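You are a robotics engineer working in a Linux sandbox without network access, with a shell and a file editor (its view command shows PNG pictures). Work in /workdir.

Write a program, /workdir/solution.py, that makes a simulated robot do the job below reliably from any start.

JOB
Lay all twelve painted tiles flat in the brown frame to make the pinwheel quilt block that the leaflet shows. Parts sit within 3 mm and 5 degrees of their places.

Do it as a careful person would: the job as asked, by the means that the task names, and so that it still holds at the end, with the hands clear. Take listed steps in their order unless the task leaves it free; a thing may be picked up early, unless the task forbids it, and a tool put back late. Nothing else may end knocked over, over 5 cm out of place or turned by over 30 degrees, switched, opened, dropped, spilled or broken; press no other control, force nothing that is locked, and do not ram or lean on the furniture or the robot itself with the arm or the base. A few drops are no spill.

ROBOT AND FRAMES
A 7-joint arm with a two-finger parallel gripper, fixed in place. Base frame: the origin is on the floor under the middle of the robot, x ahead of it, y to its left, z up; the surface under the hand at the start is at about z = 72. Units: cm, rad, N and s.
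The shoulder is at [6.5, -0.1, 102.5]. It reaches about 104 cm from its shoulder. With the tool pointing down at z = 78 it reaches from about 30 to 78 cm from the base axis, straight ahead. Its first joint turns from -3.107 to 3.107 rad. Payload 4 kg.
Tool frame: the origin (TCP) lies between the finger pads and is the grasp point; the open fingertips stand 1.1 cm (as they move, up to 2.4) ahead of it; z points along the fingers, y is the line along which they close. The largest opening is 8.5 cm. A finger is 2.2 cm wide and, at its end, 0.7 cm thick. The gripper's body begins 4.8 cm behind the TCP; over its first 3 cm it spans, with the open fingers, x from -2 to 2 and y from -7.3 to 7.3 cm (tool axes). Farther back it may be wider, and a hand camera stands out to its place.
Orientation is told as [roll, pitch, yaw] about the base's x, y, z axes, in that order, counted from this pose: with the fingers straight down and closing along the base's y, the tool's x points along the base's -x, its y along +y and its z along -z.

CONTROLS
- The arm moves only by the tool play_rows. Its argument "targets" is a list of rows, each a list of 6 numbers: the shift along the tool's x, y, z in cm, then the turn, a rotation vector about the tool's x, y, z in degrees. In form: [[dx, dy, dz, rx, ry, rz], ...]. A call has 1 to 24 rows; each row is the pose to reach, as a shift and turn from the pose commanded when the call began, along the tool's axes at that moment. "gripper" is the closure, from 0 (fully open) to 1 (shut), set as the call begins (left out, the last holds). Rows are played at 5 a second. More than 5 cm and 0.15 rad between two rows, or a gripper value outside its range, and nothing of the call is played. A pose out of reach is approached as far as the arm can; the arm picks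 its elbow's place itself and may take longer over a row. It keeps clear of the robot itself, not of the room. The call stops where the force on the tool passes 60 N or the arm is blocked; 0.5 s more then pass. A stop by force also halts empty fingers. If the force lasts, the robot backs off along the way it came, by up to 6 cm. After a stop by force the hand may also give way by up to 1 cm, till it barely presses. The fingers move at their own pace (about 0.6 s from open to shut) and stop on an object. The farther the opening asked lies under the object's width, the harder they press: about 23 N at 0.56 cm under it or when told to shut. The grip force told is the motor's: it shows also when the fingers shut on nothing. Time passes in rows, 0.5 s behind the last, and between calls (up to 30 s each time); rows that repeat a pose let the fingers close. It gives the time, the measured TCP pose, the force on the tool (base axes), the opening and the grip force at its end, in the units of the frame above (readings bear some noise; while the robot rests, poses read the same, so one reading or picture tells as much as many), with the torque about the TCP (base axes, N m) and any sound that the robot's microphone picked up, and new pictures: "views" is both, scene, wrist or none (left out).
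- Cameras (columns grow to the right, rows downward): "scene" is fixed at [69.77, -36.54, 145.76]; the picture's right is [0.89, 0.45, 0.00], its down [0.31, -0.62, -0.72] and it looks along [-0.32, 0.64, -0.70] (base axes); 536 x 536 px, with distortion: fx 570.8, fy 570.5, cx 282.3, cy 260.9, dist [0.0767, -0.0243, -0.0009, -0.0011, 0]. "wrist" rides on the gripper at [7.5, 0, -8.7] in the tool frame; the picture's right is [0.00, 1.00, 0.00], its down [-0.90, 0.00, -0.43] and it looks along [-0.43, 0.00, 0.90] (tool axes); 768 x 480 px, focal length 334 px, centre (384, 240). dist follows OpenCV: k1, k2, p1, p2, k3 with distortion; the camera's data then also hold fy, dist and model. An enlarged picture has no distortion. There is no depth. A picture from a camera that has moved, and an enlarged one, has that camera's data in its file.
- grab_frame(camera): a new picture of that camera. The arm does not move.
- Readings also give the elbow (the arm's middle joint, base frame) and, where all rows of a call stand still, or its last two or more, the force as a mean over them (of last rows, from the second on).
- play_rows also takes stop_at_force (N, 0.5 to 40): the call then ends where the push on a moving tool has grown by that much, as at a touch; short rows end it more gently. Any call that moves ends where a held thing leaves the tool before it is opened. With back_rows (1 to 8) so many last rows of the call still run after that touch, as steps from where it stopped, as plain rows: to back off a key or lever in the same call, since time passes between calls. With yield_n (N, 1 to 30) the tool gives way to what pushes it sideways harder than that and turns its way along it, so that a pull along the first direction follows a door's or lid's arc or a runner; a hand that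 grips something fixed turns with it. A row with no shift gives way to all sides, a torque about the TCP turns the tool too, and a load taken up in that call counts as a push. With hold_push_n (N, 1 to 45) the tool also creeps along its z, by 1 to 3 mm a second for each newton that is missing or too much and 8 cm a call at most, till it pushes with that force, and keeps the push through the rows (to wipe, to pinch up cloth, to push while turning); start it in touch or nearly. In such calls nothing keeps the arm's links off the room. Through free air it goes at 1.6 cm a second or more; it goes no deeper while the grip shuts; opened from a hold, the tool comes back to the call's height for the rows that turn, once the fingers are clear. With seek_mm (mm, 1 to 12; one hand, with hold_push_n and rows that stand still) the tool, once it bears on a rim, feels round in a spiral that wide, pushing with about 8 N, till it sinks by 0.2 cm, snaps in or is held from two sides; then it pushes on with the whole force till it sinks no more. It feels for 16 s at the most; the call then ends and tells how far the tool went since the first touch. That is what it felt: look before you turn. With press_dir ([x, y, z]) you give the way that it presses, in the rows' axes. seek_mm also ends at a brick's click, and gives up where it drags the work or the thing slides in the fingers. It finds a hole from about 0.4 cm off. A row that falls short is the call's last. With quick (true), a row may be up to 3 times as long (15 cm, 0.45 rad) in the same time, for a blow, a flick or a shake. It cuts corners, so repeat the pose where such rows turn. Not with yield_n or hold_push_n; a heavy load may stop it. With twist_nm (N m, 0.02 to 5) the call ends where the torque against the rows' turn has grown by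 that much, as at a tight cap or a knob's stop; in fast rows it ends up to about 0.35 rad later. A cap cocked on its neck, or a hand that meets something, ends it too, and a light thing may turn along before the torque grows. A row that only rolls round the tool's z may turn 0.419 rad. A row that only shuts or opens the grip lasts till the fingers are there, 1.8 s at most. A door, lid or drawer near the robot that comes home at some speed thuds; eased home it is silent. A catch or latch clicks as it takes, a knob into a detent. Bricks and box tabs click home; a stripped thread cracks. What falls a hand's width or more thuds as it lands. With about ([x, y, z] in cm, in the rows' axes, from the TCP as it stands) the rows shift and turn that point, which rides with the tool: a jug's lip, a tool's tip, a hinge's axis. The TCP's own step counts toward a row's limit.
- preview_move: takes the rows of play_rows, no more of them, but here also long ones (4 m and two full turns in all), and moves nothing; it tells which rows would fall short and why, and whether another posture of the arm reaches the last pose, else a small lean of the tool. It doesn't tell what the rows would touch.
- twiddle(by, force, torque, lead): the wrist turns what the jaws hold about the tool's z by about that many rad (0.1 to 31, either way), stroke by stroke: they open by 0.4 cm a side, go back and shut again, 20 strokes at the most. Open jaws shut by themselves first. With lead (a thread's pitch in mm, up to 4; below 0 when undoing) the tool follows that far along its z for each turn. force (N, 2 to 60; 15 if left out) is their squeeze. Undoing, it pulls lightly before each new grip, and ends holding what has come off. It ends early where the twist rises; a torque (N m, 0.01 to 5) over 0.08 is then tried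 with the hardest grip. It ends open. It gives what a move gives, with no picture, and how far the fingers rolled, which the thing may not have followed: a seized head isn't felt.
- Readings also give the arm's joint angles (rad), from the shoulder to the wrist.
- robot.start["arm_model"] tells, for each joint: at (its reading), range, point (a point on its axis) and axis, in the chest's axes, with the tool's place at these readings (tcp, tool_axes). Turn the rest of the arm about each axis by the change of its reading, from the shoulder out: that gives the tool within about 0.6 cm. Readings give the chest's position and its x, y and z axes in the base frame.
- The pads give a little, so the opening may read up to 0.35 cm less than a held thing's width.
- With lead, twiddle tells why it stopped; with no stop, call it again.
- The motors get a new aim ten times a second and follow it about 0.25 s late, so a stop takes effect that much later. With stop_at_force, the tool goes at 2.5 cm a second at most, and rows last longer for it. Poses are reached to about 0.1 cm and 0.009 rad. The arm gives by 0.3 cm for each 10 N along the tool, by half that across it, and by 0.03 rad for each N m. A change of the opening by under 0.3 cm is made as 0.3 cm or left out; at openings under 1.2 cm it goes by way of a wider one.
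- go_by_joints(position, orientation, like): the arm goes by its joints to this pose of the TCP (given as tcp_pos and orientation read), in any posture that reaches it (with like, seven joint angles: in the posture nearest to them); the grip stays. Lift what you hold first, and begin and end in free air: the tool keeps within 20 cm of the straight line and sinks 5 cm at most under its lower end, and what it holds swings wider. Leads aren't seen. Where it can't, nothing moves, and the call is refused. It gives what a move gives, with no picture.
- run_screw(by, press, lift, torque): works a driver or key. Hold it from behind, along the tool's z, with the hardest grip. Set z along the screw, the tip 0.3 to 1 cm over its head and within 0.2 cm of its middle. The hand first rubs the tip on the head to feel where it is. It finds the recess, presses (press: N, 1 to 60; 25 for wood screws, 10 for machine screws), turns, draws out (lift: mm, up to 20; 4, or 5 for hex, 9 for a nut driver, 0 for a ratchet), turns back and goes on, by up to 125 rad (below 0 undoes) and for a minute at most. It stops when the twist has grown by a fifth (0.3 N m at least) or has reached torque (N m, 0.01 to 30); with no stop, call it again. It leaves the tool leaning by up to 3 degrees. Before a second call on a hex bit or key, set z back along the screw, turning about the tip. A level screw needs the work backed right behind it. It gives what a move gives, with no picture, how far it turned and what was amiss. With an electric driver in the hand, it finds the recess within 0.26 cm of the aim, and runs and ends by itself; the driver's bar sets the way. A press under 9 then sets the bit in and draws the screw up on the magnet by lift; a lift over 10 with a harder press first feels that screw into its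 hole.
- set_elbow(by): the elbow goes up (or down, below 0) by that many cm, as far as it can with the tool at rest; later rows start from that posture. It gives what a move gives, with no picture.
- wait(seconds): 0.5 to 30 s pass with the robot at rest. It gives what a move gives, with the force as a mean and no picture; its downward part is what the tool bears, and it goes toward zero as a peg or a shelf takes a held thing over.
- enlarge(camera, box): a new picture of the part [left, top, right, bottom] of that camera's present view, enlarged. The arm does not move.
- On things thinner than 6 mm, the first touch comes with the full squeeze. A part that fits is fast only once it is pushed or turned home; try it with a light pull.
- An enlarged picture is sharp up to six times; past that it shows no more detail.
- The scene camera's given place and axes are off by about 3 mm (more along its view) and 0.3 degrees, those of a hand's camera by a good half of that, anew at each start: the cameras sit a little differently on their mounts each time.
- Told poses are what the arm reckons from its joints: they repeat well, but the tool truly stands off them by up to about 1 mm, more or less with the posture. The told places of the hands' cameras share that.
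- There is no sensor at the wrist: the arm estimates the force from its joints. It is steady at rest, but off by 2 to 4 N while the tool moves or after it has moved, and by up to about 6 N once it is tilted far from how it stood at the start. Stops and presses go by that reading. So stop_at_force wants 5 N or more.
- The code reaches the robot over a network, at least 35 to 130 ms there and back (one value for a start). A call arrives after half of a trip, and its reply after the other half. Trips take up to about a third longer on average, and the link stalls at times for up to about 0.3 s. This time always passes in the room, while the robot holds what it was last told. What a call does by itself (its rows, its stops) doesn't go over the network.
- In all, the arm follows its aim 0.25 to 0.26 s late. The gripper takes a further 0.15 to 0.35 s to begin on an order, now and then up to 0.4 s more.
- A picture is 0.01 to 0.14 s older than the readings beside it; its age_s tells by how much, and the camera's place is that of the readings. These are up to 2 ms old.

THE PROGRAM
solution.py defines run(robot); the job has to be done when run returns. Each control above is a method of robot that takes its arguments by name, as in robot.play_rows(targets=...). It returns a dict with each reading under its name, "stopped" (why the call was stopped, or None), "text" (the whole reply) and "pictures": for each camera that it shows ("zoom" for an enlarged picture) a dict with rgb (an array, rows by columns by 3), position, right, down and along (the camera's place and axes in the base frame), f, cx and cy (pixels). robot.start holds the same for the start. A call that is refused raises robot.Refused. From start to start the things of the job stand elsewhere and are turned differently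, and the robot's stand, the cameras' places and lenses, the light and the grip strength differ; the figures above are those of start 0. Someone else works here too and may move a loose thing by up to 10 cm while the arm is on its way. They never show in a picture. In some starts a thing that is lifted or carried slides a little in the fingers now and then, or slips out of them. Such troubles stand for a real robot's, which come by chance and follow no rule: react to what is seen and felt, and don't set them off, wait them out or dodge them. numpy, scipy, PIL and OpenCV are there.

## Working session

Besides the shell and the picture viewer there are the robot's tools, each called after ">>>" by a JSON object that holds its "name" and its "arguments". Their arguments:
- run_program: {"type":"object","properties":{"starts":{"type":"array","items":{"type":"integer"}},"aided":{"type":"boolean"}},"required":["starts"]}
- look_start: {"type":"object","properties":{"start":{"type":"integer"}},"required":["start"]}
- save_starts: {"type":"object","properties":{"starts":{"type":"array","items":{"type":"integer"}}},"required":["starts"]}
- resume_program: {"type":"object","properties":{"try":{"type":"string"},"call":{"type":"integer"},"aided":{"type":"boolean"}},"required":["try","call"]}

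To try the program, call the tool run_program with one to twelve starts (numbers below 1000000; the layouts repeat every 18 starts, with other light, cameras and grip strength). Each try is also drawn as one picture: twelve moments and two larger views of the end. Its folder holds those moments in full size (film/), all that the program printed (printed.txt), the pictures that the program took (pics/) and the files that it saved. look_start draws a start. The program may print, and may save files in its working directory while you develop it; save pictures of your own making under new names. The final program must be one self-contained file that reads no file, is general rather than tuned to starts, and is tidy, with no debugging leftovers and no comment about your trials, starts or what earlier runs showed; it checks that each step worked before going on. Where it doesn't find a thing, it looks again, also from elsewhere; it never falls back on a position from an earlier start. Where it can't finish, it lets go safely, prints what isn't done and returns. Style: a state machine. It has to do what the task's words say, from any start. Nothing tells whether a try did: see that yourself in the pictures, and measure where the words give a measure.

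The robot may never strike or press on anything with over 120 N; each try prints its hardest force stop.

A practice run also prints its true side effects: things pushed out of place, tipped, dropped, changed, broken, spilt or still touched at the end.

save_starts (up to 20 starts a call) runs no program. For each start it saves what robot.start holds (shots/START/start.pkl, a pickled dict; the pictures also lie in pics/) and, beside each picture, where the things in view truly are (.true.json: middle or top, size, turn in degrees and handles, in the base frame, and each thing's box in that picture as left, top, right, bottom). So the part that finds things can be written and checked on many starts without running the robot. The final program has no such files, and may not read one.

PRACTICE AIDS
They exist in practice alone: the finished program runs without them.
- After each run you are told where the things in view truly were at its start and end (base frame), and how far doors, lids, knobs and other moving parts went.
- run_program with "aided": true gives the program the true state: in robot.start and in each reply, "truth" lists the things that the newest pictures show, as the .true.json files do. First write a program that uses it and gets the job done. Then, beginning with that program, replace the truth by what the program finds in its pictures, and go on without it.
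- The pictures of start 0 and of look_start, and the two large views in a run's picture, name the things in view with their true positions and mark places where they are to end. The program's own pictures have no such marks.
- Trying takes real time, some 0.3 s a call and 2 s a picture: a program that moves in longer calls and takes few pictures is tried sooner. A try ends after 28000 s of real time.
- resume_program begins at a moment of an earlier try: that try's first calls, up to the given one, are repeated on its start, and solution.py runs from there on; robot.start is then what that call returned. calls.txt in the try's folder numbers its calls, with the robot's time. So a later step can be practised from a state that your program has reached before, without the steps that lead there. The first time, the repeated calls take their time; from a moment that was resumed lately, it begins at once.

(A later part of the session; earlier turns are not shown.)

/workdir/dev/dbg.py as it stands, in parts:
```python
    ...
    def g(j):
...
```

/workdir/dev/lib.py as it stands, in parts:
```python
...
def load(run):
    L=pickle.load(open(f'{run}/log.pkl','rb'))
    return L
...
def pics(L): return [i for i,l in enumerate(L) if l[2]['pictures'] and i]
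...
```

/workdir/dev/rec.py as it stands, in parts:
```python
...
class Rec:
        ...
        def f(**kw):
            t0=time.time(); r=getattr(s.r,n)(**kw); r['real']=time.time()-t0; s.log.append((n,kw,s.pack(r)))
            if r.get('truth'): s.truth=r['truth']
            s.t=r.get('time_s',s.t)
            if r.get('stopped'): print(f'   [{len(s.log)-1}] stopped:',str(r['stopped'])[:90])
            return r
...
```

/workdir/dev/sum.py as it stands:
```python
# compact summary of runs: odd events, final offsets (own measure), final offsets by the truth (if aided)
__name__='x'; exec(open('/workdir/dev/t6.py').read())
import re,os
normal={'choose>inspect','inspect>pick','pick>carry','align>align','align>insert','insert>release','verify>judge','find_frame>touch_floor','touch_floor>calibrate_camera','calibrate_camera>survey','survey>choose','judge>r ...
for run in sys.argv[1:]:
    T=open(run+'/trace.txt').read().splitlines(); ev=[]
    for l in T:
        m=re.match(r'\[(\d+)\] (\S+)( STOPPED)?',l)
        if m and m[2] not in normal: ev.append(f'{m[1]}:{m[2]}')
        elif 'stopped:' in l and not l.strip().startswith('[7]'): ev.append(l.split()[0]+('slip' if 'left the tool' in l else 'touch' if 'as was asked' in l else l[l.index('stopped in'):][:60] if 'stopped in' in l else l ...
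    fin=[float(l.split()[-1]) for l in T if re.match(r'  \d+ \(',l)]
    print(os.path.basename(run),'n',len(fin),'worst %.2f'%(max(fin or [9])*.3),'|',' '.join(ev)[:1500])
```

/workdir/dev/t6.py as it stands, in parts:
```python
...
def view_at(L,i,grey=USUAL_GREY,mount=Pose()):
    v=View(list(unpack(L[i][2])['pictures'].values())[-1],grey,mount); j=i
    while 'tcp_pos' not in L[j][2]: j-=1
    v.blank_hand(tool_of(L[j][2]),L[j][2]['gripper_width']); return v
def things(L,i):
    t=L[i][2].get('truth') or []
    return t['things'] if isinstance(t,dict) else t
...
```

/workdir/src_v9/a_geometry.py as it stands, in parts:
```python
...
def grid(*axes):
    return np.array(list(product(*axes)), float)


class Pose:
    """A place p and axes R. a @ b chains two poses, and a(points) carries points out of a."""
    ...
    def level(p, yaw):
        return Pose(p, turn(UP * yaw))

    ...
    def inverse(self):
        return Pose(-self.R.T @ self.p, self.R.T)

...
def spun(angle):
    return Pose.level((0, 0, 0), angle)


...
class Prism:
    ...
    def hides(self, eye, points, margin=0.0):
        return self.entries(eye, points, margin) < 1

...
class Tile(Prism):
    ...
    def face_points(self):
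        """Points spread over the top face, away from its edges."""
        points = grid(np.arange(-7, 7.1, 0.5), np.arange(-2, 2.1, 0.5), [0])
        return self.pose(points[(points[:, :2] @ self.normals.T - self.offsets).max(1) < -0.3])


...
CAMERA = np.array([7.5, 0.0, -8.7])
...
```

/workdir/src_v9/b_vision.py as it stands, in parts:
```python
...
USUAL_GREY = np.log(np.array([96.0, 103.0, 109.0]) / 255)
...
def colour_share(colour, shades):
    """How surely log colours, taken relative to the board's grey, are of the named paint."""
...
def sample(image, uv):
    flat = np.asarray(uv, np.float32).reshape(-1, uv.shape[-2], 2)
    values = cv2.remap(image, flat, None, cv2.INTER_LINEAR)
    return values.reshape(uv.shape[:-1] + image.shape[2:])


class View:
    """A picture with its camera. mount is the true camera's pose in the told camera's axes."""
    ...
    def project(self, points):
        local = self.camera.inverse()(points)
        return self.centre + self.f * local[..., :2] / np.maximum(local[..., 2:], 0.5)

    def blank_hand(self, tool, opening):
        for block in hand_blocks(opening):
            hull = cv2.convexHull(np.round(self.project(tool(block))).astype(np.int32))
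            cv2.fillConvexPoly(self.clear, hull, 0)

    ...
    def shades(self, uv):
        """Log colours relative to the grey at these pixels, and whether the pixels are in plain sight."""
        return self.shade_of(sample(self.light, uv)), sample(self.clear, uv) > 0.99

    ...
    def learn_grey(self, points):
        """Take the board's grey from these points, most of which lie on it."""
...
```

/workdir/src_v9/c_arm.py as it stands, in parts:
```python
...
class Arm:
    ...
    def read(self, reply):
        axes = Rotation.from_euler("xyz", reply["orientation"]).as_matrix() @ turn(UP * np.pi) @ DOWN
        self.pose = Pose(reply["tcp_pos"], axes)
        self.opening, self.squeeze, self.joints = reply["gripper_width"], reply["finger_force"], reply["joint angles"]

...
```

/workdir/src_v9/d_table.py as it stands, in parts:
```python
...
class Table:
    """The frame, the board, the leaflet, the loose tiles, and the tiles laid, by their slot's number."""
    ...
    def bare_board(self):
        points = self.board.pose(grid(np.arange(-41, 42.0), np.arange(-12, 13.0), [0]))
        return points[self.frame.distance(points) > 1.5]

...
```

>>> {"name": "run_program", "arguments": {"starts": [50,1042,1109,1078,28,1012,1110,1064,1093,1074], "aided": true}}

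```text
start 50: the program ran to its end; ended at 513 s after 369 calls; force stops 0; side effects: none; picture: runs/045_start50/film.png
truly, at the start (base frame, cm): border strip middle [8.7, 63.4, 73.3], turned 46.0 degrees; red triangle tile middle [29.3, 57.2, 73.3], turned -35.0 degrees; cream triangle tile middle [25.0, 28.5, 73.3], turned -163.0 degrees; border strip middle [59.2, 14.4, 73.3], turned 43.0 degrees; yellow triangle tile middle [58.6, 26.8, 73.3], turned 50.0 degrees; cream triangle tile middle [11.9, 53.4, 73.3], turned -125.0 degrees; border strip middle [68.3, 9.3, 73.2], turned -49.0 degrees; red triangle tile middle [52.8, 35.8, 73.3], turned 120.0 degrees; cream triangle tile middle [19.5, 46.6, 73.3], turned -152.0 degrees; border strip middle [1.5, 67.3, 73.3], turned 48.0 degrees; yellow triangle tile middle [20.9, 74.6, 73.3], turned 53.0 degrees; cream triangle tile middle [50.6, 18.9, 73.3], turned 11.0 degrees; block frame middle [36.1, 41.0, 73.3], turned -45.0 degrees; quilt project board middle [34.6, 39.6, 72.3], turned -45.0 degrees
truly, at the end (base frame, cm): border strip middle [42.1, 45.3, 74.1], turned 135.0 degrees; red triangle tile middle [40.3, 40.9, 74.1], turned 45.0 degrees; cream triangle tile middle [36.0, 45.3, 74.1], turned -45.0 degrees; border strip middle [40.3, 35.0, 74.1], turned -135.0 degrees; yellow triangle tile middle [36.2, 45.3, 74.1], turned 135.0 degrees; cream triangle tile middle [36.1, 36.7, 74.1], turned 135.0 degrees; border strip middle [30.0, 36.8, 74.1], turned 135.0 degrees; red triangle tile middle [31.8, 41.1, 74.1], turned -134.0 degrees; cream triangle tile middle [31.7, 40.9, 74.1], turned 45.0 degrees; border strip middle [31.8, 47.0, 74.1], turned 45.0 degrees;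 yellow triangle tile middle [35.9, 36.7, 74.1], turned -45.0 degrees; cream triangle tile middle [40.3, 41.1, 74.1], turned -135.0 degrees; block frame middle [36.0, 41.0, 73.3], turned -45.0 degrees; quilt project board middle [34.6, 39.6, 72.3], turned -45.0 degrees; quilt block leaflet middle [53.1, 60.7, 85.3], turned -42.0 degrees
cpu 54 {'play_rows': 355, 'grab_frame': 93}
All twelve tiles lie in their places.

start 1042: the program ran to its end; ended at 219 s after 101 calls; force stops 0; side effects: none; picture: runs/045_start1042/film.png
truly, at the start (base frame, cm): border strip middle [20.6, 58.2, 73.3], turned 94.0 degrees; red triangle tile middle [36.5, 62.2, 73.3], turned 84.0 degrees; cream triangle tile middle [49.2, 21.8, 73.3], turned 45.0 degrees; border strip middle [66.3, 14.4, 73.3], turned 43.0 degrees; yellow triangle tile middle [65.6, 26.8, 73.3], turned 50.0 degrees; cream triangle tile middle [13.0, 47.1, 73.3], turned -168.0 degrees; border strip middle [71.1, 11.0, 73.3], turned 46.0 degrees; red triangle tile middle [55.0, 31.3, 73.3], turned 108.0 degrees; cream triangle tile middle [29.5, 50.7, 73.3], turned 15.0 degrees; border strip middle [6.0, 61.0, 73.3], turned -133.0 degrees; yellow triangle tile middle [27.6, 68.6, 73.3], turned -146.0 degrees; cream triangle tile middle [51.8, 12.5, 73.3], turned 150.0 degrees; quilt project board middle [41.7, 39.6, 72.3], turned -45.0 degrees; block frame middle [43.1, 41.0, 73.3], turned -45.0 degrees
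truly, at the end (base frame, cm): border strip middle [20.6, 58.2, 73.3], turned 94.0 degrees; red triangle tile middle [36.5, 62.2, 73.3], turned 84.0 degrees; cream triangle tile middle [49.2, 21.8, 73.3], turned 45.0 degrees; border strip middle [66.3, 14.4, 73.3], turned 43.0 degrees; yellow triangle tile middle [65.6, 26.8, 73.3], turned 50.0 degrees; cream triangle tile middle [13.0, 47.1, 73.3], turned -168.0 degrees; border strip middle [71.1, 11.0, 73.3], turned 46.0 degrees; red triangle tile middle [55.0, 31.3, 73.3], turned 108.0 degrees; cream triangle tile middle [29.5, 50.7, 73.3], turned 15.0 degrees; border strip middle [6.0, 61.0, 73.3], turned -133.0 degrees; yellow triangle tile middle [27.6, 68.6, 73.3], turned -146.0 degrees; cream triangle tile middle [51.8, 12.5, 73.3], turned 150.0 degrees
cpu 34 {'play_rows': 34, 'grab_frame': 40}
Not done: blue tile 1 is not laid, blue tile 2 is not laid, blue tile 3 is not laid, blue tile 4 is not laid, red tile 5 is not laid, red tile 6 is no

start 1109: the program ran to its end; ended at 807 s after 457 calls; force stops 0; side effects: none; picture: runs/045_start1109/film.png
truly, at the start (base frame, cm): border strip middle [46.0, 33.7, 73.3], turned 1.0 degrees; red triangle tile middle [56.1, 14.7, 73.3], turned -80.0 degrees; cream triangle tile middle [46.5, -17.6, 73.3], turned 160.0 degrees; border strip middle [47.0, -36.7, 73.3], turned -2.0 degrees; yellow triangle tile middle [53.6, -29.9, 73.3], turned -61.0 degrees; cream triangle tile middle [58.1, 40.7, 73.3], turned -85.0 degrees; border strip middle [40.6, -43.1, 73.3], turned -166.0 degrees; red triangle tile middle [57.9, -42.9, 73.3], turned 92.0 degrees; cream triangle tile middle [33.2, 10.4, 73.4], turned -16.0 degrees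; border strip middle [40.7, 39.4, 73.3], turned -4.0 degrees; yellow triangle tile middle [37.6, 24.1, 73.3], turned 174.0 degrees; cream triangle tile middle [32.5, -31.5, 73.3], turned -156.0 degrees; block frame middle [49.5, -1.5, 73.3], turned -90.0 degrees; quilt project board middle [47.5, -1.5, 72.3], turned -90.0 degrees
truly, at the end (base frame, cm): border strip middle [56.8, -2.8, 74.1], turned -90.0 degrees; red triangle tile middle [46.7, 1.6, 74.1], turned -180.0 degrees; cream triangle tile middle [46.5, -17.6, 73.3], turned 160.0 degrees; border strip middle [48.2, -8.8, 74.1], turned 0.0 degrees; yellow triangle tile middle [52.6, 1.4, 74.1], turned 90.0 degrees; cream triangle tile middle [52.7, -4.5, 74.1], turned -180.0 degrees; border strip middle [50.8, 5.7, 74.1], turned 0.0 degrees; red triangle tile middle [52.5, -4.6, 74.1], turned 0.0 degrees; cream triangle tile middle [47.9, -34.7, 73.3], turned -93.0 degrees; border strip middle [42.2, -0.2, 74.1], turned -90.0 degrees; yellow triangle tile middle [46.4, -4.4, 74.1], turned -89.0 degrees; cream triangle tile middle [32.5, -31.5, 73.3], turned -156.0 degrees; block frame middle [49.5, -1.5, 73.3], turned -90.0 degrees; quilt project board middle [47.5, -1.5, 72.3], turned -90.0 degrees; quilt block leaflet middle [77.1, 4.2, 85.3], turned -92.0 degrees
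cpu 231 {'play_rows': 494, 'grab_frame': 150}
Not done: cream tile 9 is not laid, cream tile 10 is not laid, cream tile 11 is not laid, cream tile 12 is not laid

start 1078: the program ran to its end; ended at 453 s after 308 calls; force stops 0; side effects: none; picture: runs/045_start1078/film.png
truly, at the start (base frame, cm): border strip middle [20.6, 58.2, 73.3], turned 94.0 degrees; red triangle tile middle [36.5, 62.2, 73.3], turned 84.0 degrees; cream triangle tile middle [49.2, 21.8, 73.3], turned 45.0 degrees; border strip middle [66.3, 14.4, 73.3], turned 43.0 degrees; yellow triangle tile middle [65.6, 26.8, 73.3], turned 50.0 degrees; cream triangle tile middle [13.0, 47.1, 73.3], turned -168.0 degrees; border strip middle [71.1, 11.0, 73.3], turned 46.0 degrees; red triangle tile middle [55.0, 31.3, 73.3], turned 108.0 degrees; cream triangle tile middle [29.5, 50.7, 73.3], turned 15.0 degrees; border strip middle [6.0, 61.0, 73.3], turned -133.0 degrees; yellow triangle tile middle [27.6, 68.6, 73.3], turned -146.0 degrees; cream triangle tile middle [51.8, 12.5, 73.3], turned 150.0 degrees; block frame middle [43.1, 41.0, 73.3], turned -45.0 degrees; quilt project board middle [41.7, 39.6, 72.3], turned -45.0 degrees; quilt block leaflet middle [60.8, 61.2, 85.3], turned -48.0 degrees
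truly, at the end (base frame, cm): border strip middle [37.1, 36.8, 74.1], turned 135.0 degrees; red triangle tile middle [38.9, 41.2, 74.1], turned -135.0 degrees; cream triangle tile middle [43.2, 36.7, 74.1], turned 135.0 degrees; border strip middle [47.4, 35.0, 74.1], turned 45.0 degrees; yellow triangle tile middle [43.2, 45.3, 74.1], turned 135.0 degrees; cream triangle tile middle [38.8, 40.9, 74.1], turned 45.0 degrees; border strip middle [38.9, 47.1, 74.1], turned 45.0 degrees; red triangle tile middle [47.5, 40.9, 74.1], turned 45.0 degrees; cream triangle tile middle [47.4, 41.2, 74.1], turned -135.0 degrees; border strip middle [49.2, 45.3, 74.1], turned -45.0 degrees; yellow triangle tile middle [43.0, 36.7, 74.1], turned -45.0 degrees; cream triangle tile middle [43.1, 45.3, 74.1], turned -45.0 degrees; block frame middle [43.1, 41.0, 73.3], turned -45.0 degrees; quilt project board middle [41.7, 39.6, 72.3], turned -45.0 degrees; quilt block leaflet middle [60.8, 61.2, 85.3], turned -48.0 degrees
cpu 50 {'play_rows': 340, 'grab_frame': 84}
All twelve tiles lie in their places.

start 28: the program ran to its end; ended at 217 s after 101 calls; force stops 0; side effects: none; picture: runs/045_start28/film.png
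truly, at the start (base frame, cm): border strip middle [12.2, 67.0, 73.3], turned 46.0 degrees; red triangle tile middle [30.1, 66.1, 73.3], turned 131.0 degrees; cream triangle tile middle [33.7, 25.1, 73.1], turned -139.0 degrees; border strip middle [62.7, 17.9, 73.3], turned 43.0 degrees; yellow triangle tile middle [62.1, 30.4, 73.3], turned 50.0 degrees; cream triangle tile middle [15.4, 57.0, 73.3], turned -125.0 degrees; border strip middle [68.1, 9.6, 73.2], turned 74.0 degrees; red triangle tile middle [56.3, 36.8, 73.3], turned -15.0 degrees; cream triangle tile middle [22.0, 40.4, 73.3], turned -121.0 degrees; border strip middle [6.6, 69.9, 73.3], turned 58.0 degrees; yellow triangle tile middle [24.9, 74.7, 73.3], turned 157.0 degrees; cream triangle tile middle [52.3, 20.1, 73.3], turned -32.0 degrees; block frame middle [39.6, 44.6, 73.3], turned -45.0 degrees; quilt project board middle [38.2, 43.1, 72.3], turned -45.0 degrees
truly, at the end (base frame, cm): border strip middle [12.2, 67.0, 73.3], turned 46.0 degrees; red triangle tile middle [30.1, 66.1, 73.3], turned 131.0 degrees; cream triangle tile middle [33.7, 25.1, 73.1], turned -139.0 degrees; border strip middle [62.7, 17.9, 73.3], turned 43.0 degrees; yellow triangle tile middle [62.1, 30.4, 73.3], turned 50.0 degrees; cream triangle tile middle [15.4, 57.0, 73.3], turned -125.0 degrees; border strip middle [68.1, 9.6, 73.2], turned 74.0 degrees; red triangle tile middle [56.3, 36.8, 73.3], turned -15.0 degrees; cream triangle tile middle [22.0, 40.4, 73.3], turned -121.0 degrees; border strip middle [6.6, 69.9, 73.3], turned 58.0 degrees; yellow triangle tile middle [24.9, 74.7, 73.3], turned 157.0 degrees; cream triangle tile middle [52.3, 20.1, 73.3], turned -32.0 degrees
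cpu 33 {'play_rows': 36, 'grab_frame': 40}
Not done: blue tile 1 is not laid, blue tile 2 is not laid, blue tile 3 is not laid, blue tile 4 is not laid, red tile 5 is not laid, red tile 6 is no

start 1012: the program ran to its end; ended at 504 s after 361 calls; force stops 0; side effects: none; picture: runs/045_start1012/film.png
truly, at the start (base frame, cm): border strip middle [15.8, 56.4, 73.3], turned 46.0 degrees; red triangle tile middle [30.4, 49.1, 73.3], turned 81.0 degrees; cream triangle tile middle [39.3, 14.3, 73.3], turned 91.0 degrees; border strip middle [66.3, 7.3, 73.3], turned 43.0 degrees; yellow triangle tile middle [65.3, 16.0, 73.3], turned -50.0 degrees; cream triangle tile middle [19.0, 46.4, 73.3], turned -125.0 degrees; border strip middle [71.1, 3.9, 73.3], turned 46.0 degrees; red triangle tile middle [74.8, 23.1, 72.9], turned 12.0 degrees; cream triangle tile middle [27.8, 21.8, 72.7], turned -177.0 degrees; border strip middle [14.3, 68.6, 73.2], turned 84.0 degrees; yellow triangle tile middle [30.0, 63.3, 73.3], turned -125.0 degrees; cream triangle tile middle [48.2, 8.2, 73.3], turned -88.0 degrees
truly, at the end (base frame, cm): border strip middle [49.2, 38.2, 74.1], turned -45.0 degrees; red triangle tile middle [38.8, 34.0, 74.1], turned -135.0 degrees; cream triangle tile middle [38.8, 33.9, 74.1], turned 45.0 degrees; border strip middle [38.9, 40.0, 74.1], turned 45.0 degrees; yellow triangle tile middle [43.0, 29.7, 74.1], turned -45.0 degrees; cream triangle tile middle [47.4, 34.0, 74.1], turned -135.0 degrees; border strip middle [37.1, 29.7, 74.1], turned -45.0 degrees; red triangle tile middle [47.3, 34.0, 74.1], turned 45.0 degrees; cream triangle tile middle [43.2, 29.7, 74.1], turned 135.0 degrees; border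 strip middle [47.4, 27.9, 74.1], turned 45.0 degrees; yellow triangle tile middle [43.3, 38.2, 74.1], turned 135.0 degrees; cream triangle tile middle [43.0, 38.2, 74.1], turned -45.0 degrees; block frame middle [43.1, 33.9, 73.3], turned -45.0 degrees; quilt project board middle [41.7, 32.5, 72.3], turned -45.0 degrees; quilt block leaflet middle [59.4, 56.2, 85.3], turned -47.0 degrees
cpu 50 {'play_rows': 353, 'grab_frame': 92}
All twelve tiles lie in their places.

start 1110: the program ran to its end; ended at 514 s after 378 calls; force stops 0; side effects: none; picture: runs/045_start1110/film.png
truly, at the start (base frame, cm): border strip middle [9.3, 55.8, 73.3], turned -131.0 degrees; red triangle tile middle [35.7, 61.4, 73.3], turned 53.0 degrees; cream triangle tile middle [25.7, 34.6, 73.3], turned -174.0 degrees; border strip middle [66.3, 14.4, 73.3], turned 43.0 degrees; yellow triangle tile middle [65.6, 26.8, 73.3], turned 50.0 degrees; cream triangle tile middle [19.0, 53.4, 73.3], turned -125.0 degrees; border strip middle [73.2, 7.3, 73.2], turned 161.0 degrees; red triangle tile middle [56.9, 31.0, 73.3], turned 46.0 degrees; cream triangle tile middle [12.8, 44.6, 73.0], turned 149.0 degrees; border strip middle [13.8, 69.7, 73.3], turned 44.0 degrees; yellow triangle tile middle [30.3, 71.1, 73.3], turned 79.0 degrees; cream triangle tile middle [40.8, 16.5, 72.6], turned -180.0 degrees
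truly, at the end (base frame, cm): border strip middle [49.2, 45.3, 74.1], turned -45.0 degrees; red triangle tile middle [47.4, 40.9, 74.1], turned 45.0 degrees; cream triangle tile middle [47.4, 41.1, 74.1], turned -135.0 degrees; border strip middle [38.9, 47.1, 74.1], turned 45.0 degrees; yellow triangle tile middle [43.2, 45.3, 74.1], turned 135.0 degrees; cream triangle tile middle [43.1, 45.3, 74.1], turned -44.0 degrees; border strip middle [47.4, 35.0, 74.1], turned -135.0 degrees; red triangle tile middle [38.9, 41.2, 74.1], turned -135.0 degrees; cream triangle tile middle [38.8, 41.0, 74.1], turned 45.0 degrees; border strip middle [37.1, 36.8, 74.1], turned 135.0 degrees; yellow triangle tile middle [43.0, 36.8, 74.1], turned -46.0 degrees; cream triangle tile middle [43.2, 36.8, 74.1], turned 135.0 degrees; block frame middle [43.1, 41.0, 73.3], turned -45.0 degrees; quilt project board middle [41.7, 39.6, 72.3], turned -45.0 degrees; quilt block leaflet middle [65.4, 55.4, 85.3], turned -50.0 degrees
cpu 61 {'play_rows': 348, 'grab_frame': 100}
All twelve tiles lie in their places.

start 1064: the program ran to its end; ended at 484 s after 358 calls; force stops 0; side effects: none; picture: runs/045_start1064/film.png
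truly, at the start (base frame, cm): border strip middle [12.2, 59.9, 73.3], turned 46.0 degrees; red triangle tile middle [31.5, 53.1, 73.3], turned 91.0 degrees; cream triangle tile middle [48.8, 25.1, 73.3], turned 127.0 degrees; border strip middle [67.2, 13.9, 73.3], turned 56.0 degrees; yellow triangle tile middle [62.1, 23.3, 73.3], turned 50.0 degrees; cream triangle tile middle [8.9, 46.0, 73.6], turned 17.0 degrees; border strip middle [65.1, 0.1, 73.2], turned 72.0 degrees; red triangle tile middle [56.0, 30.4, 73.3], turned 150.0 degrees; cream triangle tile middle [29.7, 24.3, 73.4], turned -35.0 degrees; border strip middle [6.3, 67.9, 73.2], turned 137.0 degrees; yellow triangle tile middle [15.0, 53.2, 73.3], turned 130.0 degrees; cream triangle tile middle [44.8, 6.4, 73.0], turned 161.0 degrees; block frame middle [39.6, 37.5, 73.3], turned -45.0 degrees; quilt project board middle [38.2, 36.1, 72.3], turned -45.0 degrees; quilt block leaflet middle [56.5, 55.5, 85.3], turned -47.0 degrees
truly, at the end (base frame, cm): border strip middle [33.6, 33.3, 74.1], turned 135.0 degrees; red triangle tile middle [43.9, 37.4, 74.1], turned 45.0 degrees; cream triangle tile middle [39.5, 41.8, 74.1], turned -45.0 degrees; border strip middle [45.6, 41.7, 74.1], turned 135.0 degrees; yellow triangle tile middle [39.7, 41.8, 74.1], turned 135.0 degrees; cream triangle tile middle [35.4, 37.5, 74.1], turned 45.0 degrees; border strip middle [35.3, 43.5, 74.1], turned 45.0 degrees; red triangle tile middle [35.3, 37.6, 74.1], turned -136.0 degrees; cream triangle tile middle [39.6, 33.2, 74.1], turned 135.0 degrees; border strip middle [43.8, 31.5, 74.1], turned 45.0 degrees; yellow triangle tile middle [39.5, 33.2, 74.1], turned -45.0 degrees; cream triangle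 tile middle [43.8, 37.5, 74.1], turned -135.0 degrees; block frame middle [39.6, 37.5, 73.3], turned -45.0 degrees; quilt project board middle [38.2, 36.1, 72.3], turned -45.0 degrees; quilt block leaflet middle [56.5, 55.5, 85.3], turned -47.0 degrees
cpu 57 {'play_rows': 359, 'grab_frame': 99}
All twelve tiles lie in their places.

start 1093: the program ran to its end; ended at 473 s after 335 calls; force stops 0; side effects: none; picture: runs/045_start1093/film.png
truly, at the start (base frame, cm): border strip middle [52.8, 36.9, 73.3], turned 166.0 degrees; red triangle tile middle [56.1, 14.7, 73.3], turned -80.0 degrees; cream triangle tile middle [46.5, -17.7, 73.3], turned 57.0 degrees; border strip middle [47.0, -36.7, 73.3], turned -2.0 degrees; yellow triangle tile middle [55.4, -27.5, 73.3], turned 5.0 degrees; cream triangle tile middle [41.2, 24.4, 73.3], turned -170.0 degrees; border strip middle [48.0, -42.5, 73.3], turned 1.0 degrees; red triangle tile middle [63.4, -27.8, 73.1], turned 179.0 degrees; cream triangle tile middle [32.4, 1.3, 73.3], turned 8.0 degrees; border strip middle [55.8, 43.3, 73.1], turned -3.0 degrees; yellow triangle tile middle [53.4, 26.3, 73.3], turned 100.0 degrees; cream triangle tile middle [36.3, -23.2, 73.3], turned -164.0 degrees; block frame middle [49.5, -1.5, 73.3], turned -90.0 degrees; quilt project board middle [47.5, -1.5, 72.3], turned -90.0 degrees; quilt block leaflet middle [76.8, 5.8, 85.3], turned -98.0 degrees
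truly, at the end (base frame, cm): border strip middle [56.7, -2.7, 74.1], turned 90.0 degrees; red triangle tile middle [46.6, 1.7, 74.1], turned -180.0 degrees; cream triangle tile middle [46.4, 1.7, 74.1], turned 0.0 degrees; border strip middle [50.7, 5.8, 74.1], turned 0.0 degrees; yellow triangle tile middle [46.3, -4.2, 74.1], turned -90.0 degrees; cream triangle tile middle [52.5, 1.7, 74.1], turned -90.0 degrees; border strip middle [42.2, -0.1, 74.1], turned -90.0 degrees; red triangle tile middle [52.4, -4.6, 74.1], turned 0.0 degrees; cream triangle tile middle [46.5, -4.5, 74.1], turned 90.0 degrees; border strip middle [48.2, -8.7, 74.1], turned 0.0 degrees; yellow triangle tile middle [52.6, 1.5, 74.1], turned 89.0 degrees; cream triangle tile middle [52.5, -4.4, 74.1], turned 179.0 degrees; block frame middle [49.5, -1.4, 73.3], turned -90.0 degrees; quilt project board middle [47.5, -1.5, 72.3], turned -90.0 degrees; quilt block leaflet middle [76.8, 5.8, 85.3], turned -98.0 degrees
cpu 47 {'play_rows': 329, 'grab_frame': 95}
All twelve tiles lie in their places.

start 1074: the program ran to its end; ended at 631 s after 471 calls; force stops 0; side effects: none; picture: runs/045_start1074/film.png
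truly, at the start (base frame, cm): border strip middle [9.3, 55.8, 73.3], turned -131.0 degrees; red triangle tile middle [35.7, 61.4, 73.3], turned 53.0 degrees; cream triangle tile middle [25.7, 34.6, 73.3], turned -173.0 degrees; border strip middle [66.3, 14.4, 73.3], turned 43.0 degrees; yellow triangle tile middle [65.6, 26.8, 73.3], turned 50.0 degrees; cream triangle tile middle [19.0, 53.4, 73.3], turned -125.0 degrees; border strip middle [73.2, 7.3, 73.2], turned 161.0 degrees; red triangle tile middle [56.9, 31.0, 73.3], turned 46.0 degrees; cream triangle tile middle [12.8, 44.6, 73.0], turned 149.0 degrees; border strip middle [13.8, 69.7, 73.3], turned 44.0 degrees; yellow triangle tile middle [30.3, 71.2, 73.3], turned 79.0 degrees; cream triangle tile middle [40.8, 16.6, 72.6], turned -180.0 degrees; block frame middle [43.1, 41.0, 73.3], turned -45.0 degrees; quilt project board middle [41.7, 39.6, 72.3], turned -45.0 degrees; quilt block leaflet middle [65.4, 55.4, 85.3], turned -50.0 degrees
truly, at the end (base frame, cm): border strip middle [49.2, 45.3, 74.1], turned -45.0 degrees; red triangle tile middle [47.4, 40.9, 74.1], turned 45.0 degrees; cream triangle tile middle [43.0, 45.4, 74.1], turned -45.0 degrees; border strip middle [38.9, 47.1, 74.1], turned 45.0 degrees; yellow triangle tile middle [43.2, 45.4, 74.1], turned 135.0 degrees; cream triangle tile middle [47.4, 41.2, 74.1], turned -135.0 degrees; border strip middle [47.4, 35.0, 74.1], turned -135.0 degrees; red triangle tile middle [38.8, 41.2, 74.1], turned -135.0 degrees; cream triangle tile middle [38.8, 41.0, 74.1], turned 45.0 degrees; border strip middle [37.1, 36.8, 74.1], turned 135.0 degrees; yellow triangle tile middle [43.0, 36.8, 74.1], turned -44.0 degrees; cream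 triangle tile middle [43.2, 36.8, 74.1], turned 136.0 degrees; block frame middle [43.1, 41.0, 73.3], turned -45.0 degrees; quilt project board middle [41.7, 39.6, 72.3], turned -45.0 degrees; quilt block leaflet middle [65.4, 55.4, 85.3], turned -50.0 degrees
cpu 58 {'play_rows': 449, 'grab_frame': 115}
All twelve tiles lie in their places.
```

```bash
cd /workdir; python3 dev/sum.py runs/045_* | cut -c1-170; grep -n "" runs/045_start1109/trace.txt | sed -n '50,85p' | cut -c1-170; cat dev/pics.py
```

```text
045_start1012 n 12 worst 0.15 | 152:carry>set_aside 152:set_aside>verify [171]slip 171:carry 172:recover>verify 180:judge>nudge 180:nudge>verify 191:judge>nudge 191:nudge
045_start1042 n 0 worst 2.70 | 1:find_frame>find_frame 26:find_frame>find_frame 51:find_frame>find_frame 76:find_frame>find_frame 101:find_frame>give_up 101:give_up>repor
045_start1064 n 12 worst 0.11 | [133]slip 133:carry 134:recover>verify [219]slip 219:carry 220:recover>verify [281]slip 278:pick 282:recover>verify
045_start1074 n 12 worst 0.19 | 79:pick>choose 84:inspect>choose [117]slip 117:carry 118:recover>verify 126:choose>topple 126:topple>choose [217]slip 217:carry 218:recove
045_start1078 n 12 worst 0.16 | 
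045_start1093 n 12 worst 0.14 | 98:inspect>choose 302:carry>set_aside 302:set_aside>verify
045_start1109 n 8 worst 0.15 | 215:choose>survey 215:survey>verify 231:choose>survey 231:survey>verify 245:choose>survey 245:survey>verify 284:inspect>choose 286:inspect>
045_start1110 n 12 worst 0.14 | [59]slip 56:pick 60:recover>choose [143]slip 143:carry 144:recover>verify 152:inspect>choose 167:carry>set_aside 167:set_aside>verify [255
045_start28 n 0 worst 2.70 | 1:find_frame>find_frame 26:find_frame>find_frame 51:find_frame>find_frame 76:find_frame>find_frame 101:find_frame>give_up 101:give_up>report
045_start50 n 12 worst 0.16 | [8]touch 39:align>set_aside 40:set_aside>verify 51:inspect>choose 151:judge>nudge 151:nudge>verify 240:align>set_aside 241:set_aside>verify
50:[172] pick>carry w 4.15 f 32.3
51:[178] align>align q(1.00 0.96) hold(-0.09 -0.05 -0.07)(-0.1 0.9 0.1) at (-0.04 0.05 3.31) 0.3d t0.7 gaps(0.06 0.16 0.16 0.24)
52:[181] align>insert q(1.00 0.96) hold(-0.11 -0.03 -0.10)(-0.1 0.8 0.1) at (0.06 0.05 1.61) 0.4d t0.2 gaps(0.13 0.24 0.17 0.13)
53:[182] insert>release q(0.98 0.96) hold(-0.10 -0.02 -0.08)(-0.1 0.6 0.2) at (-0.04 0.03 0.52) -0.1d t0.5 gaps(0.08 0.16 0.12 0.25) q3 0.3 sw -2.4
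54:[188] verify>judge q(1.00 1.00 0.95 0.89 0.99 0.94 0.99 0.99 0.97) (-0.01 0.10 0.00) 0.0d t0.0 gaps(0.06 0.24 0.19 0.20) err(-0.02 0.04 -0.03) dyaw 0.1 tilt 0/0
55:[192] choose>inspect slot 7 yellow (39.2 25.4 74.0) cost 0.00
56:[192] inspect>pick q1.00 err(0.02 0.07 0.00) dyaw 0.3 tilt 0/0 cost 0.00 rp(0 0) swing -1.5
57:[196] pick>carry w 4.15 f 32.6
58:[201] align>align q(1.00 0.97) hold(-0.01 0.05 -0.08)(0.0 0.4 0.0) at (-0.04 0.08 3.22) -0.2d t0.4 gaps(0.03 0.21 0.35 0.25 0.24)
59:[204] align>insert q(1.00 0.98) hold(0.02 0.01 -0.05)(-0.0 0.4 -0.0) at (0.07 0.04 1.59) 0.6d t0.2 gaps(0.14 0.24 0.21 0.26 0.25)
60:[205] insert>release q(1.00 0.97) hold(0.01 0.05 -0.09)(-0.0 0.5 -0.1) at (0.01 0.06 0.53) 0.1d t0.4 gaps(0.09 0.22 0.29 0.25 0.24) q3 -0.5 sw 0.9
61:[211] verify>judge q(1.00 1.00 0.97 0.90 0.95 0.87 1.00 0.98 0.92 0.96) (-0.07 0.10 0.00) 0.5d t0.0 gaps(-0.01 0.19 0.34 0.31 0.32) err(-0.00 0.01 -0.03) dyaw -0.4 til
62:[215] choose>survey 
63:[215] survey>verify 
64:[227] verify>judge q(1.00 1.00 0.89 0.86 0.85 0.97 0.98 0.94 0.92 0.99) laid [0, 1, 2, 3, 4, 5, 6, 7] strays []
65:[231] choose>survey 
66:[231] survey>verify 
67:[241] verify>judge q(1.00 1.00 0.97 0.86 0.90 0.98 0.99 0.91 0.96 0.99) laid [0, 1, 2, 3, 4, 5, 6, 7] strays []
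68:[245] choose>survey 
69:[245] survey>verify c c
70:[257] verify>judge q(1.00 1.00 0.95 0.85 0.90 0.98 0.99 0.90 0.96 0.99) laid [0, 1, 2, 3, 4, 5, 6, 7] strays []
71:[261] choose>inspect slot 8 cream (56.4 42.0 74.4) cost 0.12
72:[261] inspect>pick q1.00 err(-0.01 0.01 0.01) dyaw 0.5 tilt 0/0 cost 0.00 rp(0 0) swing 0.2
73:[265] pick>carry w 4.15 f 32.1
74:[270] align>align q(0.88 0.96) hold(-0.09 0.06 -0.05)(-0.0 0.5 -0.2) at (-0.05 -0.04 3.26) -0.3d t0.5 gaps(0.18 0.18 0.20 0.07 -0.04 0.20)
75:[273] align>insert q(0.90 0.98) hold(-0.07 0.02 -0.05)(-0.0 0.3 -0.2) at (0.08 -0.07 1.60) -0.1d t0.3 gaps(0.11 0.10 0.33 0.05 0.09 0.34)
76:[274] insert>release q(0.94 1.00) hold(-0.06 0.04 -0.04)(-0.0 0.1 -0.1) at (0.10 -0.04 0.56) -0.1d t0.3 gaps(0.08 0.13 0.33 0.08 0.08 0.36) q3 -0.6 sw -0.7
77:[280] verify>judge q(1.00 1.00 0.81 0.86 0.90 0.97 1.00 1.00 0.72 0.98 1.00) laid [0, 1, 2, 3, 4, 5, 6, 7] strays []
78:[284] choose>inspect slot 8 cream (31.2 9.4 73.7) cost 1.72
79:[284] inspect>choose 
80:[286] choose>inspect slot 8 cream (27.5 -0.1 73.4) cost 1.29
81:[286] inspect>choose 
82:[298] choose>survey 
83:[298] survey>verify 
84:[308] verify>judge q(1.00 1.00 0.76 0.86 0.88 0.98 0.98 1.00 0.64 0.98) laid [0, 1, 2, 3, 4, 5, 6, 7] strays []
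85:[312] choose>survey 
__name__='x'; exec(open('/workdir/dev/t6.py').read())
ims=[]; cache={}
for a in sys.argv[1:]:
    r,i=a.split(':'); run='runs/'+r.replace('_','_start')
    if run not in cache: cache={run:load(run)}
    L=cache[run]; i=min(k for k in pics(L) if k>=int(i)); ims.append(label(rgb(L,i)[:400],f'{r}:{i}'))
sheet(ims,2,.9)
```

```bash
cd /workdir && sed -i 's/sheet(ims,2,.9)/sheet(ims,3,.6)/' dev/pics.py && python3 dev/pics.py 045_1109:216 045_1109:222 045_1109:279 045_1042:3 045_28:3 045_1109:285
```

```text
(no output)
```

View /workdir/dev/v.png

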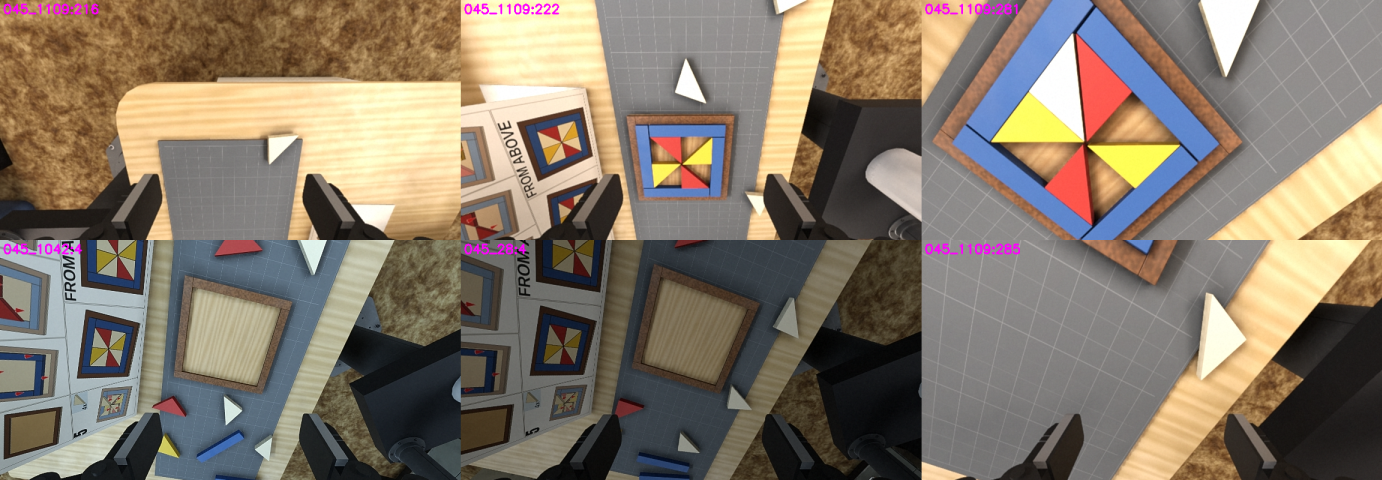

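```bash
cd /workdir && cat > dev/t39.py <<'E'
__name__='x'; exec(open('/workdir/dev/t6.py').read())
def samples(run,npics=16):
    L=load(run); P=[i for i in pics(L) if 'scene' not in L[i][2]['pictures']][:npics]
    T0=[t for i in P for t in things(L,i)]; f=[t for t in T0 if t['name']=='block frame'][0]; b=[t for t in T0 if 'board' in t['name']][0]
    tb=Table(Pose.level((*f['centre'][:2],74.1),np.radians(f['yaw']))); tb.board.pose=Pose.level((*b['centre'][:2],72.6),np.radians(b['yaw']))
    out={k:[] for k in ('cream','table','floor','yellow','brown')}; G=[]
    for i in P[:11]:
        v=view_at(L,i); v.learn_grey(tb.bare_board()); v.learn_grey(tb.bare_board()); G.append(v.grey)
        tiles=[x for x in map(truth_tile,[t for t in things(L,i) if t.get('tilt',0)<3]) if x]
        alltiles=[x for x in map(truth_tile,things(L,i)) if x]
        S={'cream':[t.face_points() for t in tiles if t.colour=='cream'],'yellow':[t.face_points() for t in tiles if t.colour=='yellow'],
           'table':[tb.board.pose(np.vstack([grid(np.arange(-44,44,.7),(-16,-17,-18),[-.6]),grid((-47,-46,46,47),np.arange(-14,14,.7),[-.6])]))],
           'floor':[tb.frame.pose(grid(np.arange(-6,6.1),np.arange(-6,6.1),[-.7]))],'brown':[(tb.frame.pose@spun(k*np.pi/2))(grid(np.arange(-9,9.),[9.25],[0])) for k in range(4)]}
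        for k,ps in S.items():
            if not ps: continue
            p=np.vstack(ps); p=p[v.camera.inverse()(p)[:,2]>5]
            if k=='table':
                for t in alltiles: p=p[~t.hides(v.camera.p,p,1.5)] if len(p) else p
            if not len(p): continue
            uv=v.project(p); seen=sample(v.clear,uv)>.99
            out[k].append(np.c_[sample(v.light,uv),np.tile(v.grey,(len(p),1))][seen])
    return {k:np.vstack(a) for k,a in out.items()},np.median(G,0)
if sys.argv[0].endswith('t39.py'):
  D={}
  for run in ['runs/034_start6','runs/045_start1109','runs/037_start9','runs/037_start11','runs/045_start1078','runs/045_start50','runs/034_start8','runs/045_start1042','runs/045_start28']:
    D[run],g=samples(run); print(run[5:],g.round(2))
    for k in ('cream','table','floor','brown'):
        a=D[run][k]; raw=a[:,:3]**(1/2.2)*255-4; s=np.log(a[:,:3])/2.2-a[:,3:]
        pc=lambda x,n=2:'/'.join(f'{y:.{n}f}' for y in np.percentile(x,[10,50,90]))
        print(f'   {k:6}',np.median(raw,0).round(),'L',pc(s[:,1]),'r',pc(s[:,0]-s[:,1]),'b',pc(s[:,2]-s[:,1]),'cream %.2f'%colour_share('cream',s).mean())
  pickle.dump(D,open('dev/cols.pkl','wb'))
E
python3 dev/t39.py
```

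```text
034_start6 [-0.55 -0.49 -0.45]
   cream  [255. 255. 254.] L 0.40/0.50/0.54 r 0.05/0.06/0.06 b -0.05/-0.04/-0.04 cream 0.95
   table  [254. 244. 193.] L 0.39/0.45/0.50 r 0.06/0.10/0.16 b -0.32/-0.27/-0.21 cream 0.60
   floor  [254. 242. 186.] L 0.41/0.45/0.49 r 0.06/0.10/0.18 b -0.32/-0.30/-0.26 cream 0.49
   brown  [176. 132. 100.] L -0.26/-0.13/-0.01 r 0.27/0.34/0.39 b -0.39/-0.31/-0.23 cream 0.00
045_start1109 [-0.63 -0.65 -0.66]
   cream  [255. 255. 244.] L 0.59/0.65/0.68 r -0.02/-0.02/-0.02 b -0.07/-0.03/0.01 cream 0.01
   table  [254. 216. 157.] L 0.41/0.50/0.57 r 0.04/0.14/0.18 b -0.36/-0.30/-0.25 cream 0.35
   floor  [254. 216. 153.] L 0.45/0.50/0.57 r 0.07/0.14/0.20 b -0.36/-0.33/-0.30 cream 0.22
   brown  [165. 113.  79.] L -0.25/-0.14/0.02 r 0.29/0.35/0.40 b -0.41/-0.33/-0.23 cream 0.00
037_start9 [-0.95 -0.82 -0.72]
   cream  [221. 226. 213.] L 0.71/0.72/0.74 r 0.09/0.10/0.10 b -0.17/-0.16/-0.16 cream 1.00
   table  [184. 173. 143.] L 0.37/0.45/0.53 r 0.17/0.18/0.20 b -0.34/-0.29/-0.26 cream 0.01
   floor  [190. 172. 140.] L 0.41/0.46/0.51 r 0.20/0.21/0.23 b -0.34/-0.31/-0.29 cream 0.00
   brown  [118.  92.  73.] L -0.29/-0.15/-0.01 r 0.29/0.36/0.40 b -0.39/-0.32/-0.23 cream 0.00
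037_start11 [-0.82 -0.73 -0.67]
   cream  [245. 242. 219.] L 0.69/0.70/0.72 r 0.09/0.10/0.10 b -0.16/-0.16/-0.15 cream 1.00
   table  [204. 186. 149.] L 0.37/0.45/0.52 r 0.16/0.18/0.19 b -0.32/-0.28/-0.24 cream 0.03
   floor  [214. 188. 147.] L 0.41/0.45/0.49 r 0.20/0.21/0.22 b -0.32/-0.30/-0.28 cream 0.00
   brown  [135. 102.  79.] L -0.26/-0.14/-0.02 r 0.28/0.35/0.39 b -0.38/-0.31/-0.23 cream 0.00
045_start1078 [-1.04 -1.07 -1.07]
   cream  [212. 190. 164.] L 0.73/0.78/0.82 r 0.07/0.07/0.08 b -0.15/-0.14/-0.14 cream 1.00
   table  [179. 147. 107.] L 0.45/0.54/0.63 r 0.14/0.16/0.18 b -0.37/-0.31/-0.26 cream 0.06
   floor  [186. 148. 104.] L 0.48/0.54/0.61 r 0.18/0.20/0.21 b -0.38/-0.34/-0.31 cream 0.00
   brown  [111.  74.  51.] L -0.26/-0.12/0.03 r 0.30/0.36/0.40 b -0.42/-0.34/-0.24 cream 0.00
045_start50 [-0.98 -0.9  -0.8 ]
   cream  [213. 210. 197.] L 0.66/0.73/0.77 r 0.09/0.09/0.10 b -0.18/-0.17/-0.16 cream 0.97
   table  [177. 161. 133.] L 0.40/0.48/0.55 r 0.16/0.17/0.19 b -0.33/-0.29/-0.25 cream 0.03
   floor  [187. 164. 132.] L 0.43/0.49/0.56 r 0.19/0.21/0.22 b -0.34/-0.31/-0.29 cream 0.00
   brown  [115.  86.  68.] L -0.30/-0.14/-0.00 r 0.30/0.36/0.41 b -0.40/-0.32/-0.24 cream 0.00
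034_start8 [-1.14 -1.07 -1.03]
   cream  [188. 184. 164.] L 0.75/0.78/0.80 r 0.08/0.09/0.10 b -0.15/-0.15/-0.14 cream 1.00
   table  [156. 140. 104.] L 0.42/0.51/0.59 r 0.16/0.18/0.20 b -0.37/-0.31/-0.26 cream 0.02
   floor  [160. 138. 100.] L 0.46/0.51/0.56 r 0.20/0.21/0.23 b -0.38/-0.34/-0.31 cream 0.00
   brown  [95. 69. 49.] L -0.29/-0.15/-0.01 r 0.31/0.37/0.42 b -0.43/-0.35/-0.24 cream 0.00
045_start1042 [-1.02 -0.86 -0.72]
   cream  [210. 227. 221.] L 0.69/0.75/0.77 r 0.10/0.11/0.12 b -0.17/-0.17/-0.16 cream 1.00
   table  [176. 175. 150.] L 0.43/0.50/0.57 r 0.17/0.19/0.20 b -0.32/-0.29/-0.25 cream 0.04
   floor  [184. 178. 152.] L 0.45/0.50/0.54 r 0.20/0.22/0.23 b -0.33/-0.30/-0.26 cream 0.00
   brown  [113.  97.  81.] L -0.26/-0.10/0.02 r 0.29/0.35/0.40 b -0.38/-0.29/-0.21 cream 0.00
045_start28 [-1.44 -1.32 -1.22]
   cream  [145. 147. 137.] L 0.78/0.80/0.81 r 0.10/0.11/0.11 b -0.17/-0.17/-0.16 cream 1.00
   table  [120. 111.  88.] L 0.47/0.54/0.60 r 0.17/0.19/0.21 b -0.36/-0.31/-0.26 cream 0.00
   floor  [126. 113.  89.] L 0.49/0.54/0.59 r 0.21/0.22/0.24 b -0.37/-0.33/-0.27 cream 0.00
   brown  [74. 56. 43.] L -0.27/-0.12/0.06 r 0.30/0.37/0.43 b -0.42/-0.32/-0.21 cream 0.00
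```

```bash
cd /workdir && cat > dev/t40.py <<'E'
__name__='x'; exec(open('/workdir/dev/t6.py').read())
def cases():
    FR={}
    for n in list(range(36))+list(range(1000,1120)):
        for c in ('wrist','scene'):
            for t in json.load(open(f'shots/{n}/pics/000_{c}.true.json'))['things']:
                if t['name']=='block frame': FR[n%18]=Pose.level((*t['centre'][:2],74.1),np.radians(t['yaw']))
    for n in list(range(36))+list(range(1000,1120)):
        yield 'scene',n,pickle.load(open(f'shots/{n}/start.pkl','rb'))['pictures']['scene'],FR[n%18]
    for run in sorted(glob.glob('runs/0[234]*_start*')):
        n=int(run.split('start')[1]); F=sorted(f for f in glob.glob(run+'/pics/*wrist.png') if '/000_' not in f)
        if F and run[5:8] in('028','029','034','037','038','045'):
            d=json.load(open(F[0][:-4]+'.json')); d['rgb']=cv2.imread(F[0])[:,:,::-1].copy(); yield 'wrist',n,d,FR[n%18]
CAM=Pose(CAMERA,np.column_stack([(0,1,0),(-0.9026,0,-0.4305),(-0.4305,0,0.9026)]))
def mk(kind,d):
    v=View(d)
    if kind=='wrist': v.blank_hand(v.told@CAM.inverse(),8.5)
    return v
def true_grey(v,F):
    s,seen=v.shades(v.project(Table(F).bare_board())); s=s[seen]+v.grey
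    m=np.median(s,0)
    for _ in range(3): m=np.median(s[np.abs((s-m)-(s-m)[:,1:2]).max(1)<.1],0)
    return m
def learnA(v,pts,n=2):
    for _ in range(n): v.learn_grey(pts)
def learnM(v,pts):
    s,seen=v.shades(v.project(pts)); s=s[seen]
    x=np.c_[s[:,0]-s[:,1],s[:,2]-s[:,1],s[:,1]]
    H,E=np.histogramdd(x,bins=(20,20,20),range=((-.22,.22),(-.22,.22),(-.8,.8)))
    from scipy.ndimage import gaussian_filter
    i=np.unravel_index(gaussian_filter(H,1,mode='constant').argmax(),H.shape); r,b,l=[(e[k]+e[k+1])/2 for e,k in zip(E,i)]
    v.grey=v.grey+np.array([r+l,l,b+l])
if sys.argv[0].endswith('t40.py'):
  r=np.random.default_rng(0); R={}
  pts=grid(np.arange(-10,90.),np.arange(-70,80.),[72.6]); pts=pts[(np.hypot(*pts[:,:2].T)>30)&(np.hypot(*pts[:,:2].T)<75)]
  for kind,n,d,F in cases():
    for k in range(2):
        g=np.exp(r.normal()*.15+r.normal(size=3)*.04) if k else np.ones(3)
        e=dict(d,rgb=np.clip(d['rgb']*g,0,255).astype(np.uint8)); v=mk(kind,e); t=true_grey(v,F)
        p=pts[v.camera.inverse()(pts)[:,2]>5]
        for name,fn in (('none',lambda v,p:0),('A',learnA),('M',learnM)):
            v.grey=USUAL_GREY; fn(v,p); x=v.grey-t
            R.setdefault((kind,k,name),[]).append((n,abs(x[1]),np.abs(x-x[1]).max()))
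  for k,a in sorted(R.items()):
    a=np.array(a); print(k,len(a),'L',np.percentile(a[:,1],[50,95,100]).round(2),'chroma',np.percentile(a[:,2],[50,95,100]).round(2),a[a[:,2].argsort()[-3:],0])
E
time python3 dev/t40.py; python3 - <<'E'
import pickle,numpy as np
D=pickle.load(open('/workdir/dev/cols.pkl','rb'))
for r in ('runs/045_start50','runs/034_start6','runs/045_start1109'):
    a=D[r]['yellow']; s=np.log(a[:,:3])/2.2-a[:,3:]; print(np.median(a[:,:3]**(1/2.2)*255-4,0).round(),np.median(s-s[:,1:2],0).round(2),np.median(s[:,1]).round(2))
E
```

```text
('scene', 0, 'A') 156 L [0.01 0.03 0.05] chroma [0.   0.01 0.01] [  18. 1104. 1013.]
('scene', 0, 'M') 156 L [0.02 0.04 0.05] chroma [0.01 0.01 0.01] [1087.   28. 1098.]
('scene', 0, 'none') 156 L [0.07 0.18 0.29] chroma [0.04 0.07 0.09] [1093. 1096. 1018.]
('scene', 1, 'A') 156 L [0.01 0.03 0.39] chroma [0.   0.01 0.23] [1039. 1083. 1093.]
('scene', 1, 'M') 156 L [0.02 0.04 0.05] chroma [0.01 0.01 0.02] [  25. 1093. 1094.]
('scene', 1, 'none') 156 L [0.12 0.34 0.46] chroma [0.07 0.14 0.23] [1083. 1039. 1093.]
('wrist', 0, 'A') 49 L [0.01 0.02 0.02] chroma [0.   0.01 0.01] [ 5. 50. 46.]
('wrist', 0, 'M') 49 L [0.02 0.04 0.05] chroma [0.01 0.01 0.02] [55. 50. 50.]
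('wrist', 0, 'none') 49 L [0.08 0.24 0.43] chroma [0.04 0.09 0.12] [1109. 1078. 1042.]
('wrist', 1, 'A') 49 L [0.01 0.02 0.03] chroma [0.   0.01 0.01] [50. 11. 46.]
('wrist', 1, 'M') 49 L [0.02 0.04 0.05] chroma [0.01 0.01 0.02] [  56.    5. 1110.]
('wrist', 1, 'none') 49 L [0.2  0.37 0.43] chroma [0.07 0.14 0.17] [1012.   41.   58.]
[209. 186.  84.] [ 0.19  0.   -0.87] 0.59
[255. 254. 120.] [ 0.06  0.   -0.78] 0.5
[255. 232.  87.] [ 0.07  0.   -0.96] 0.58
real	0m5.562s
user	0m5.252s
sys	0m0.896s
```

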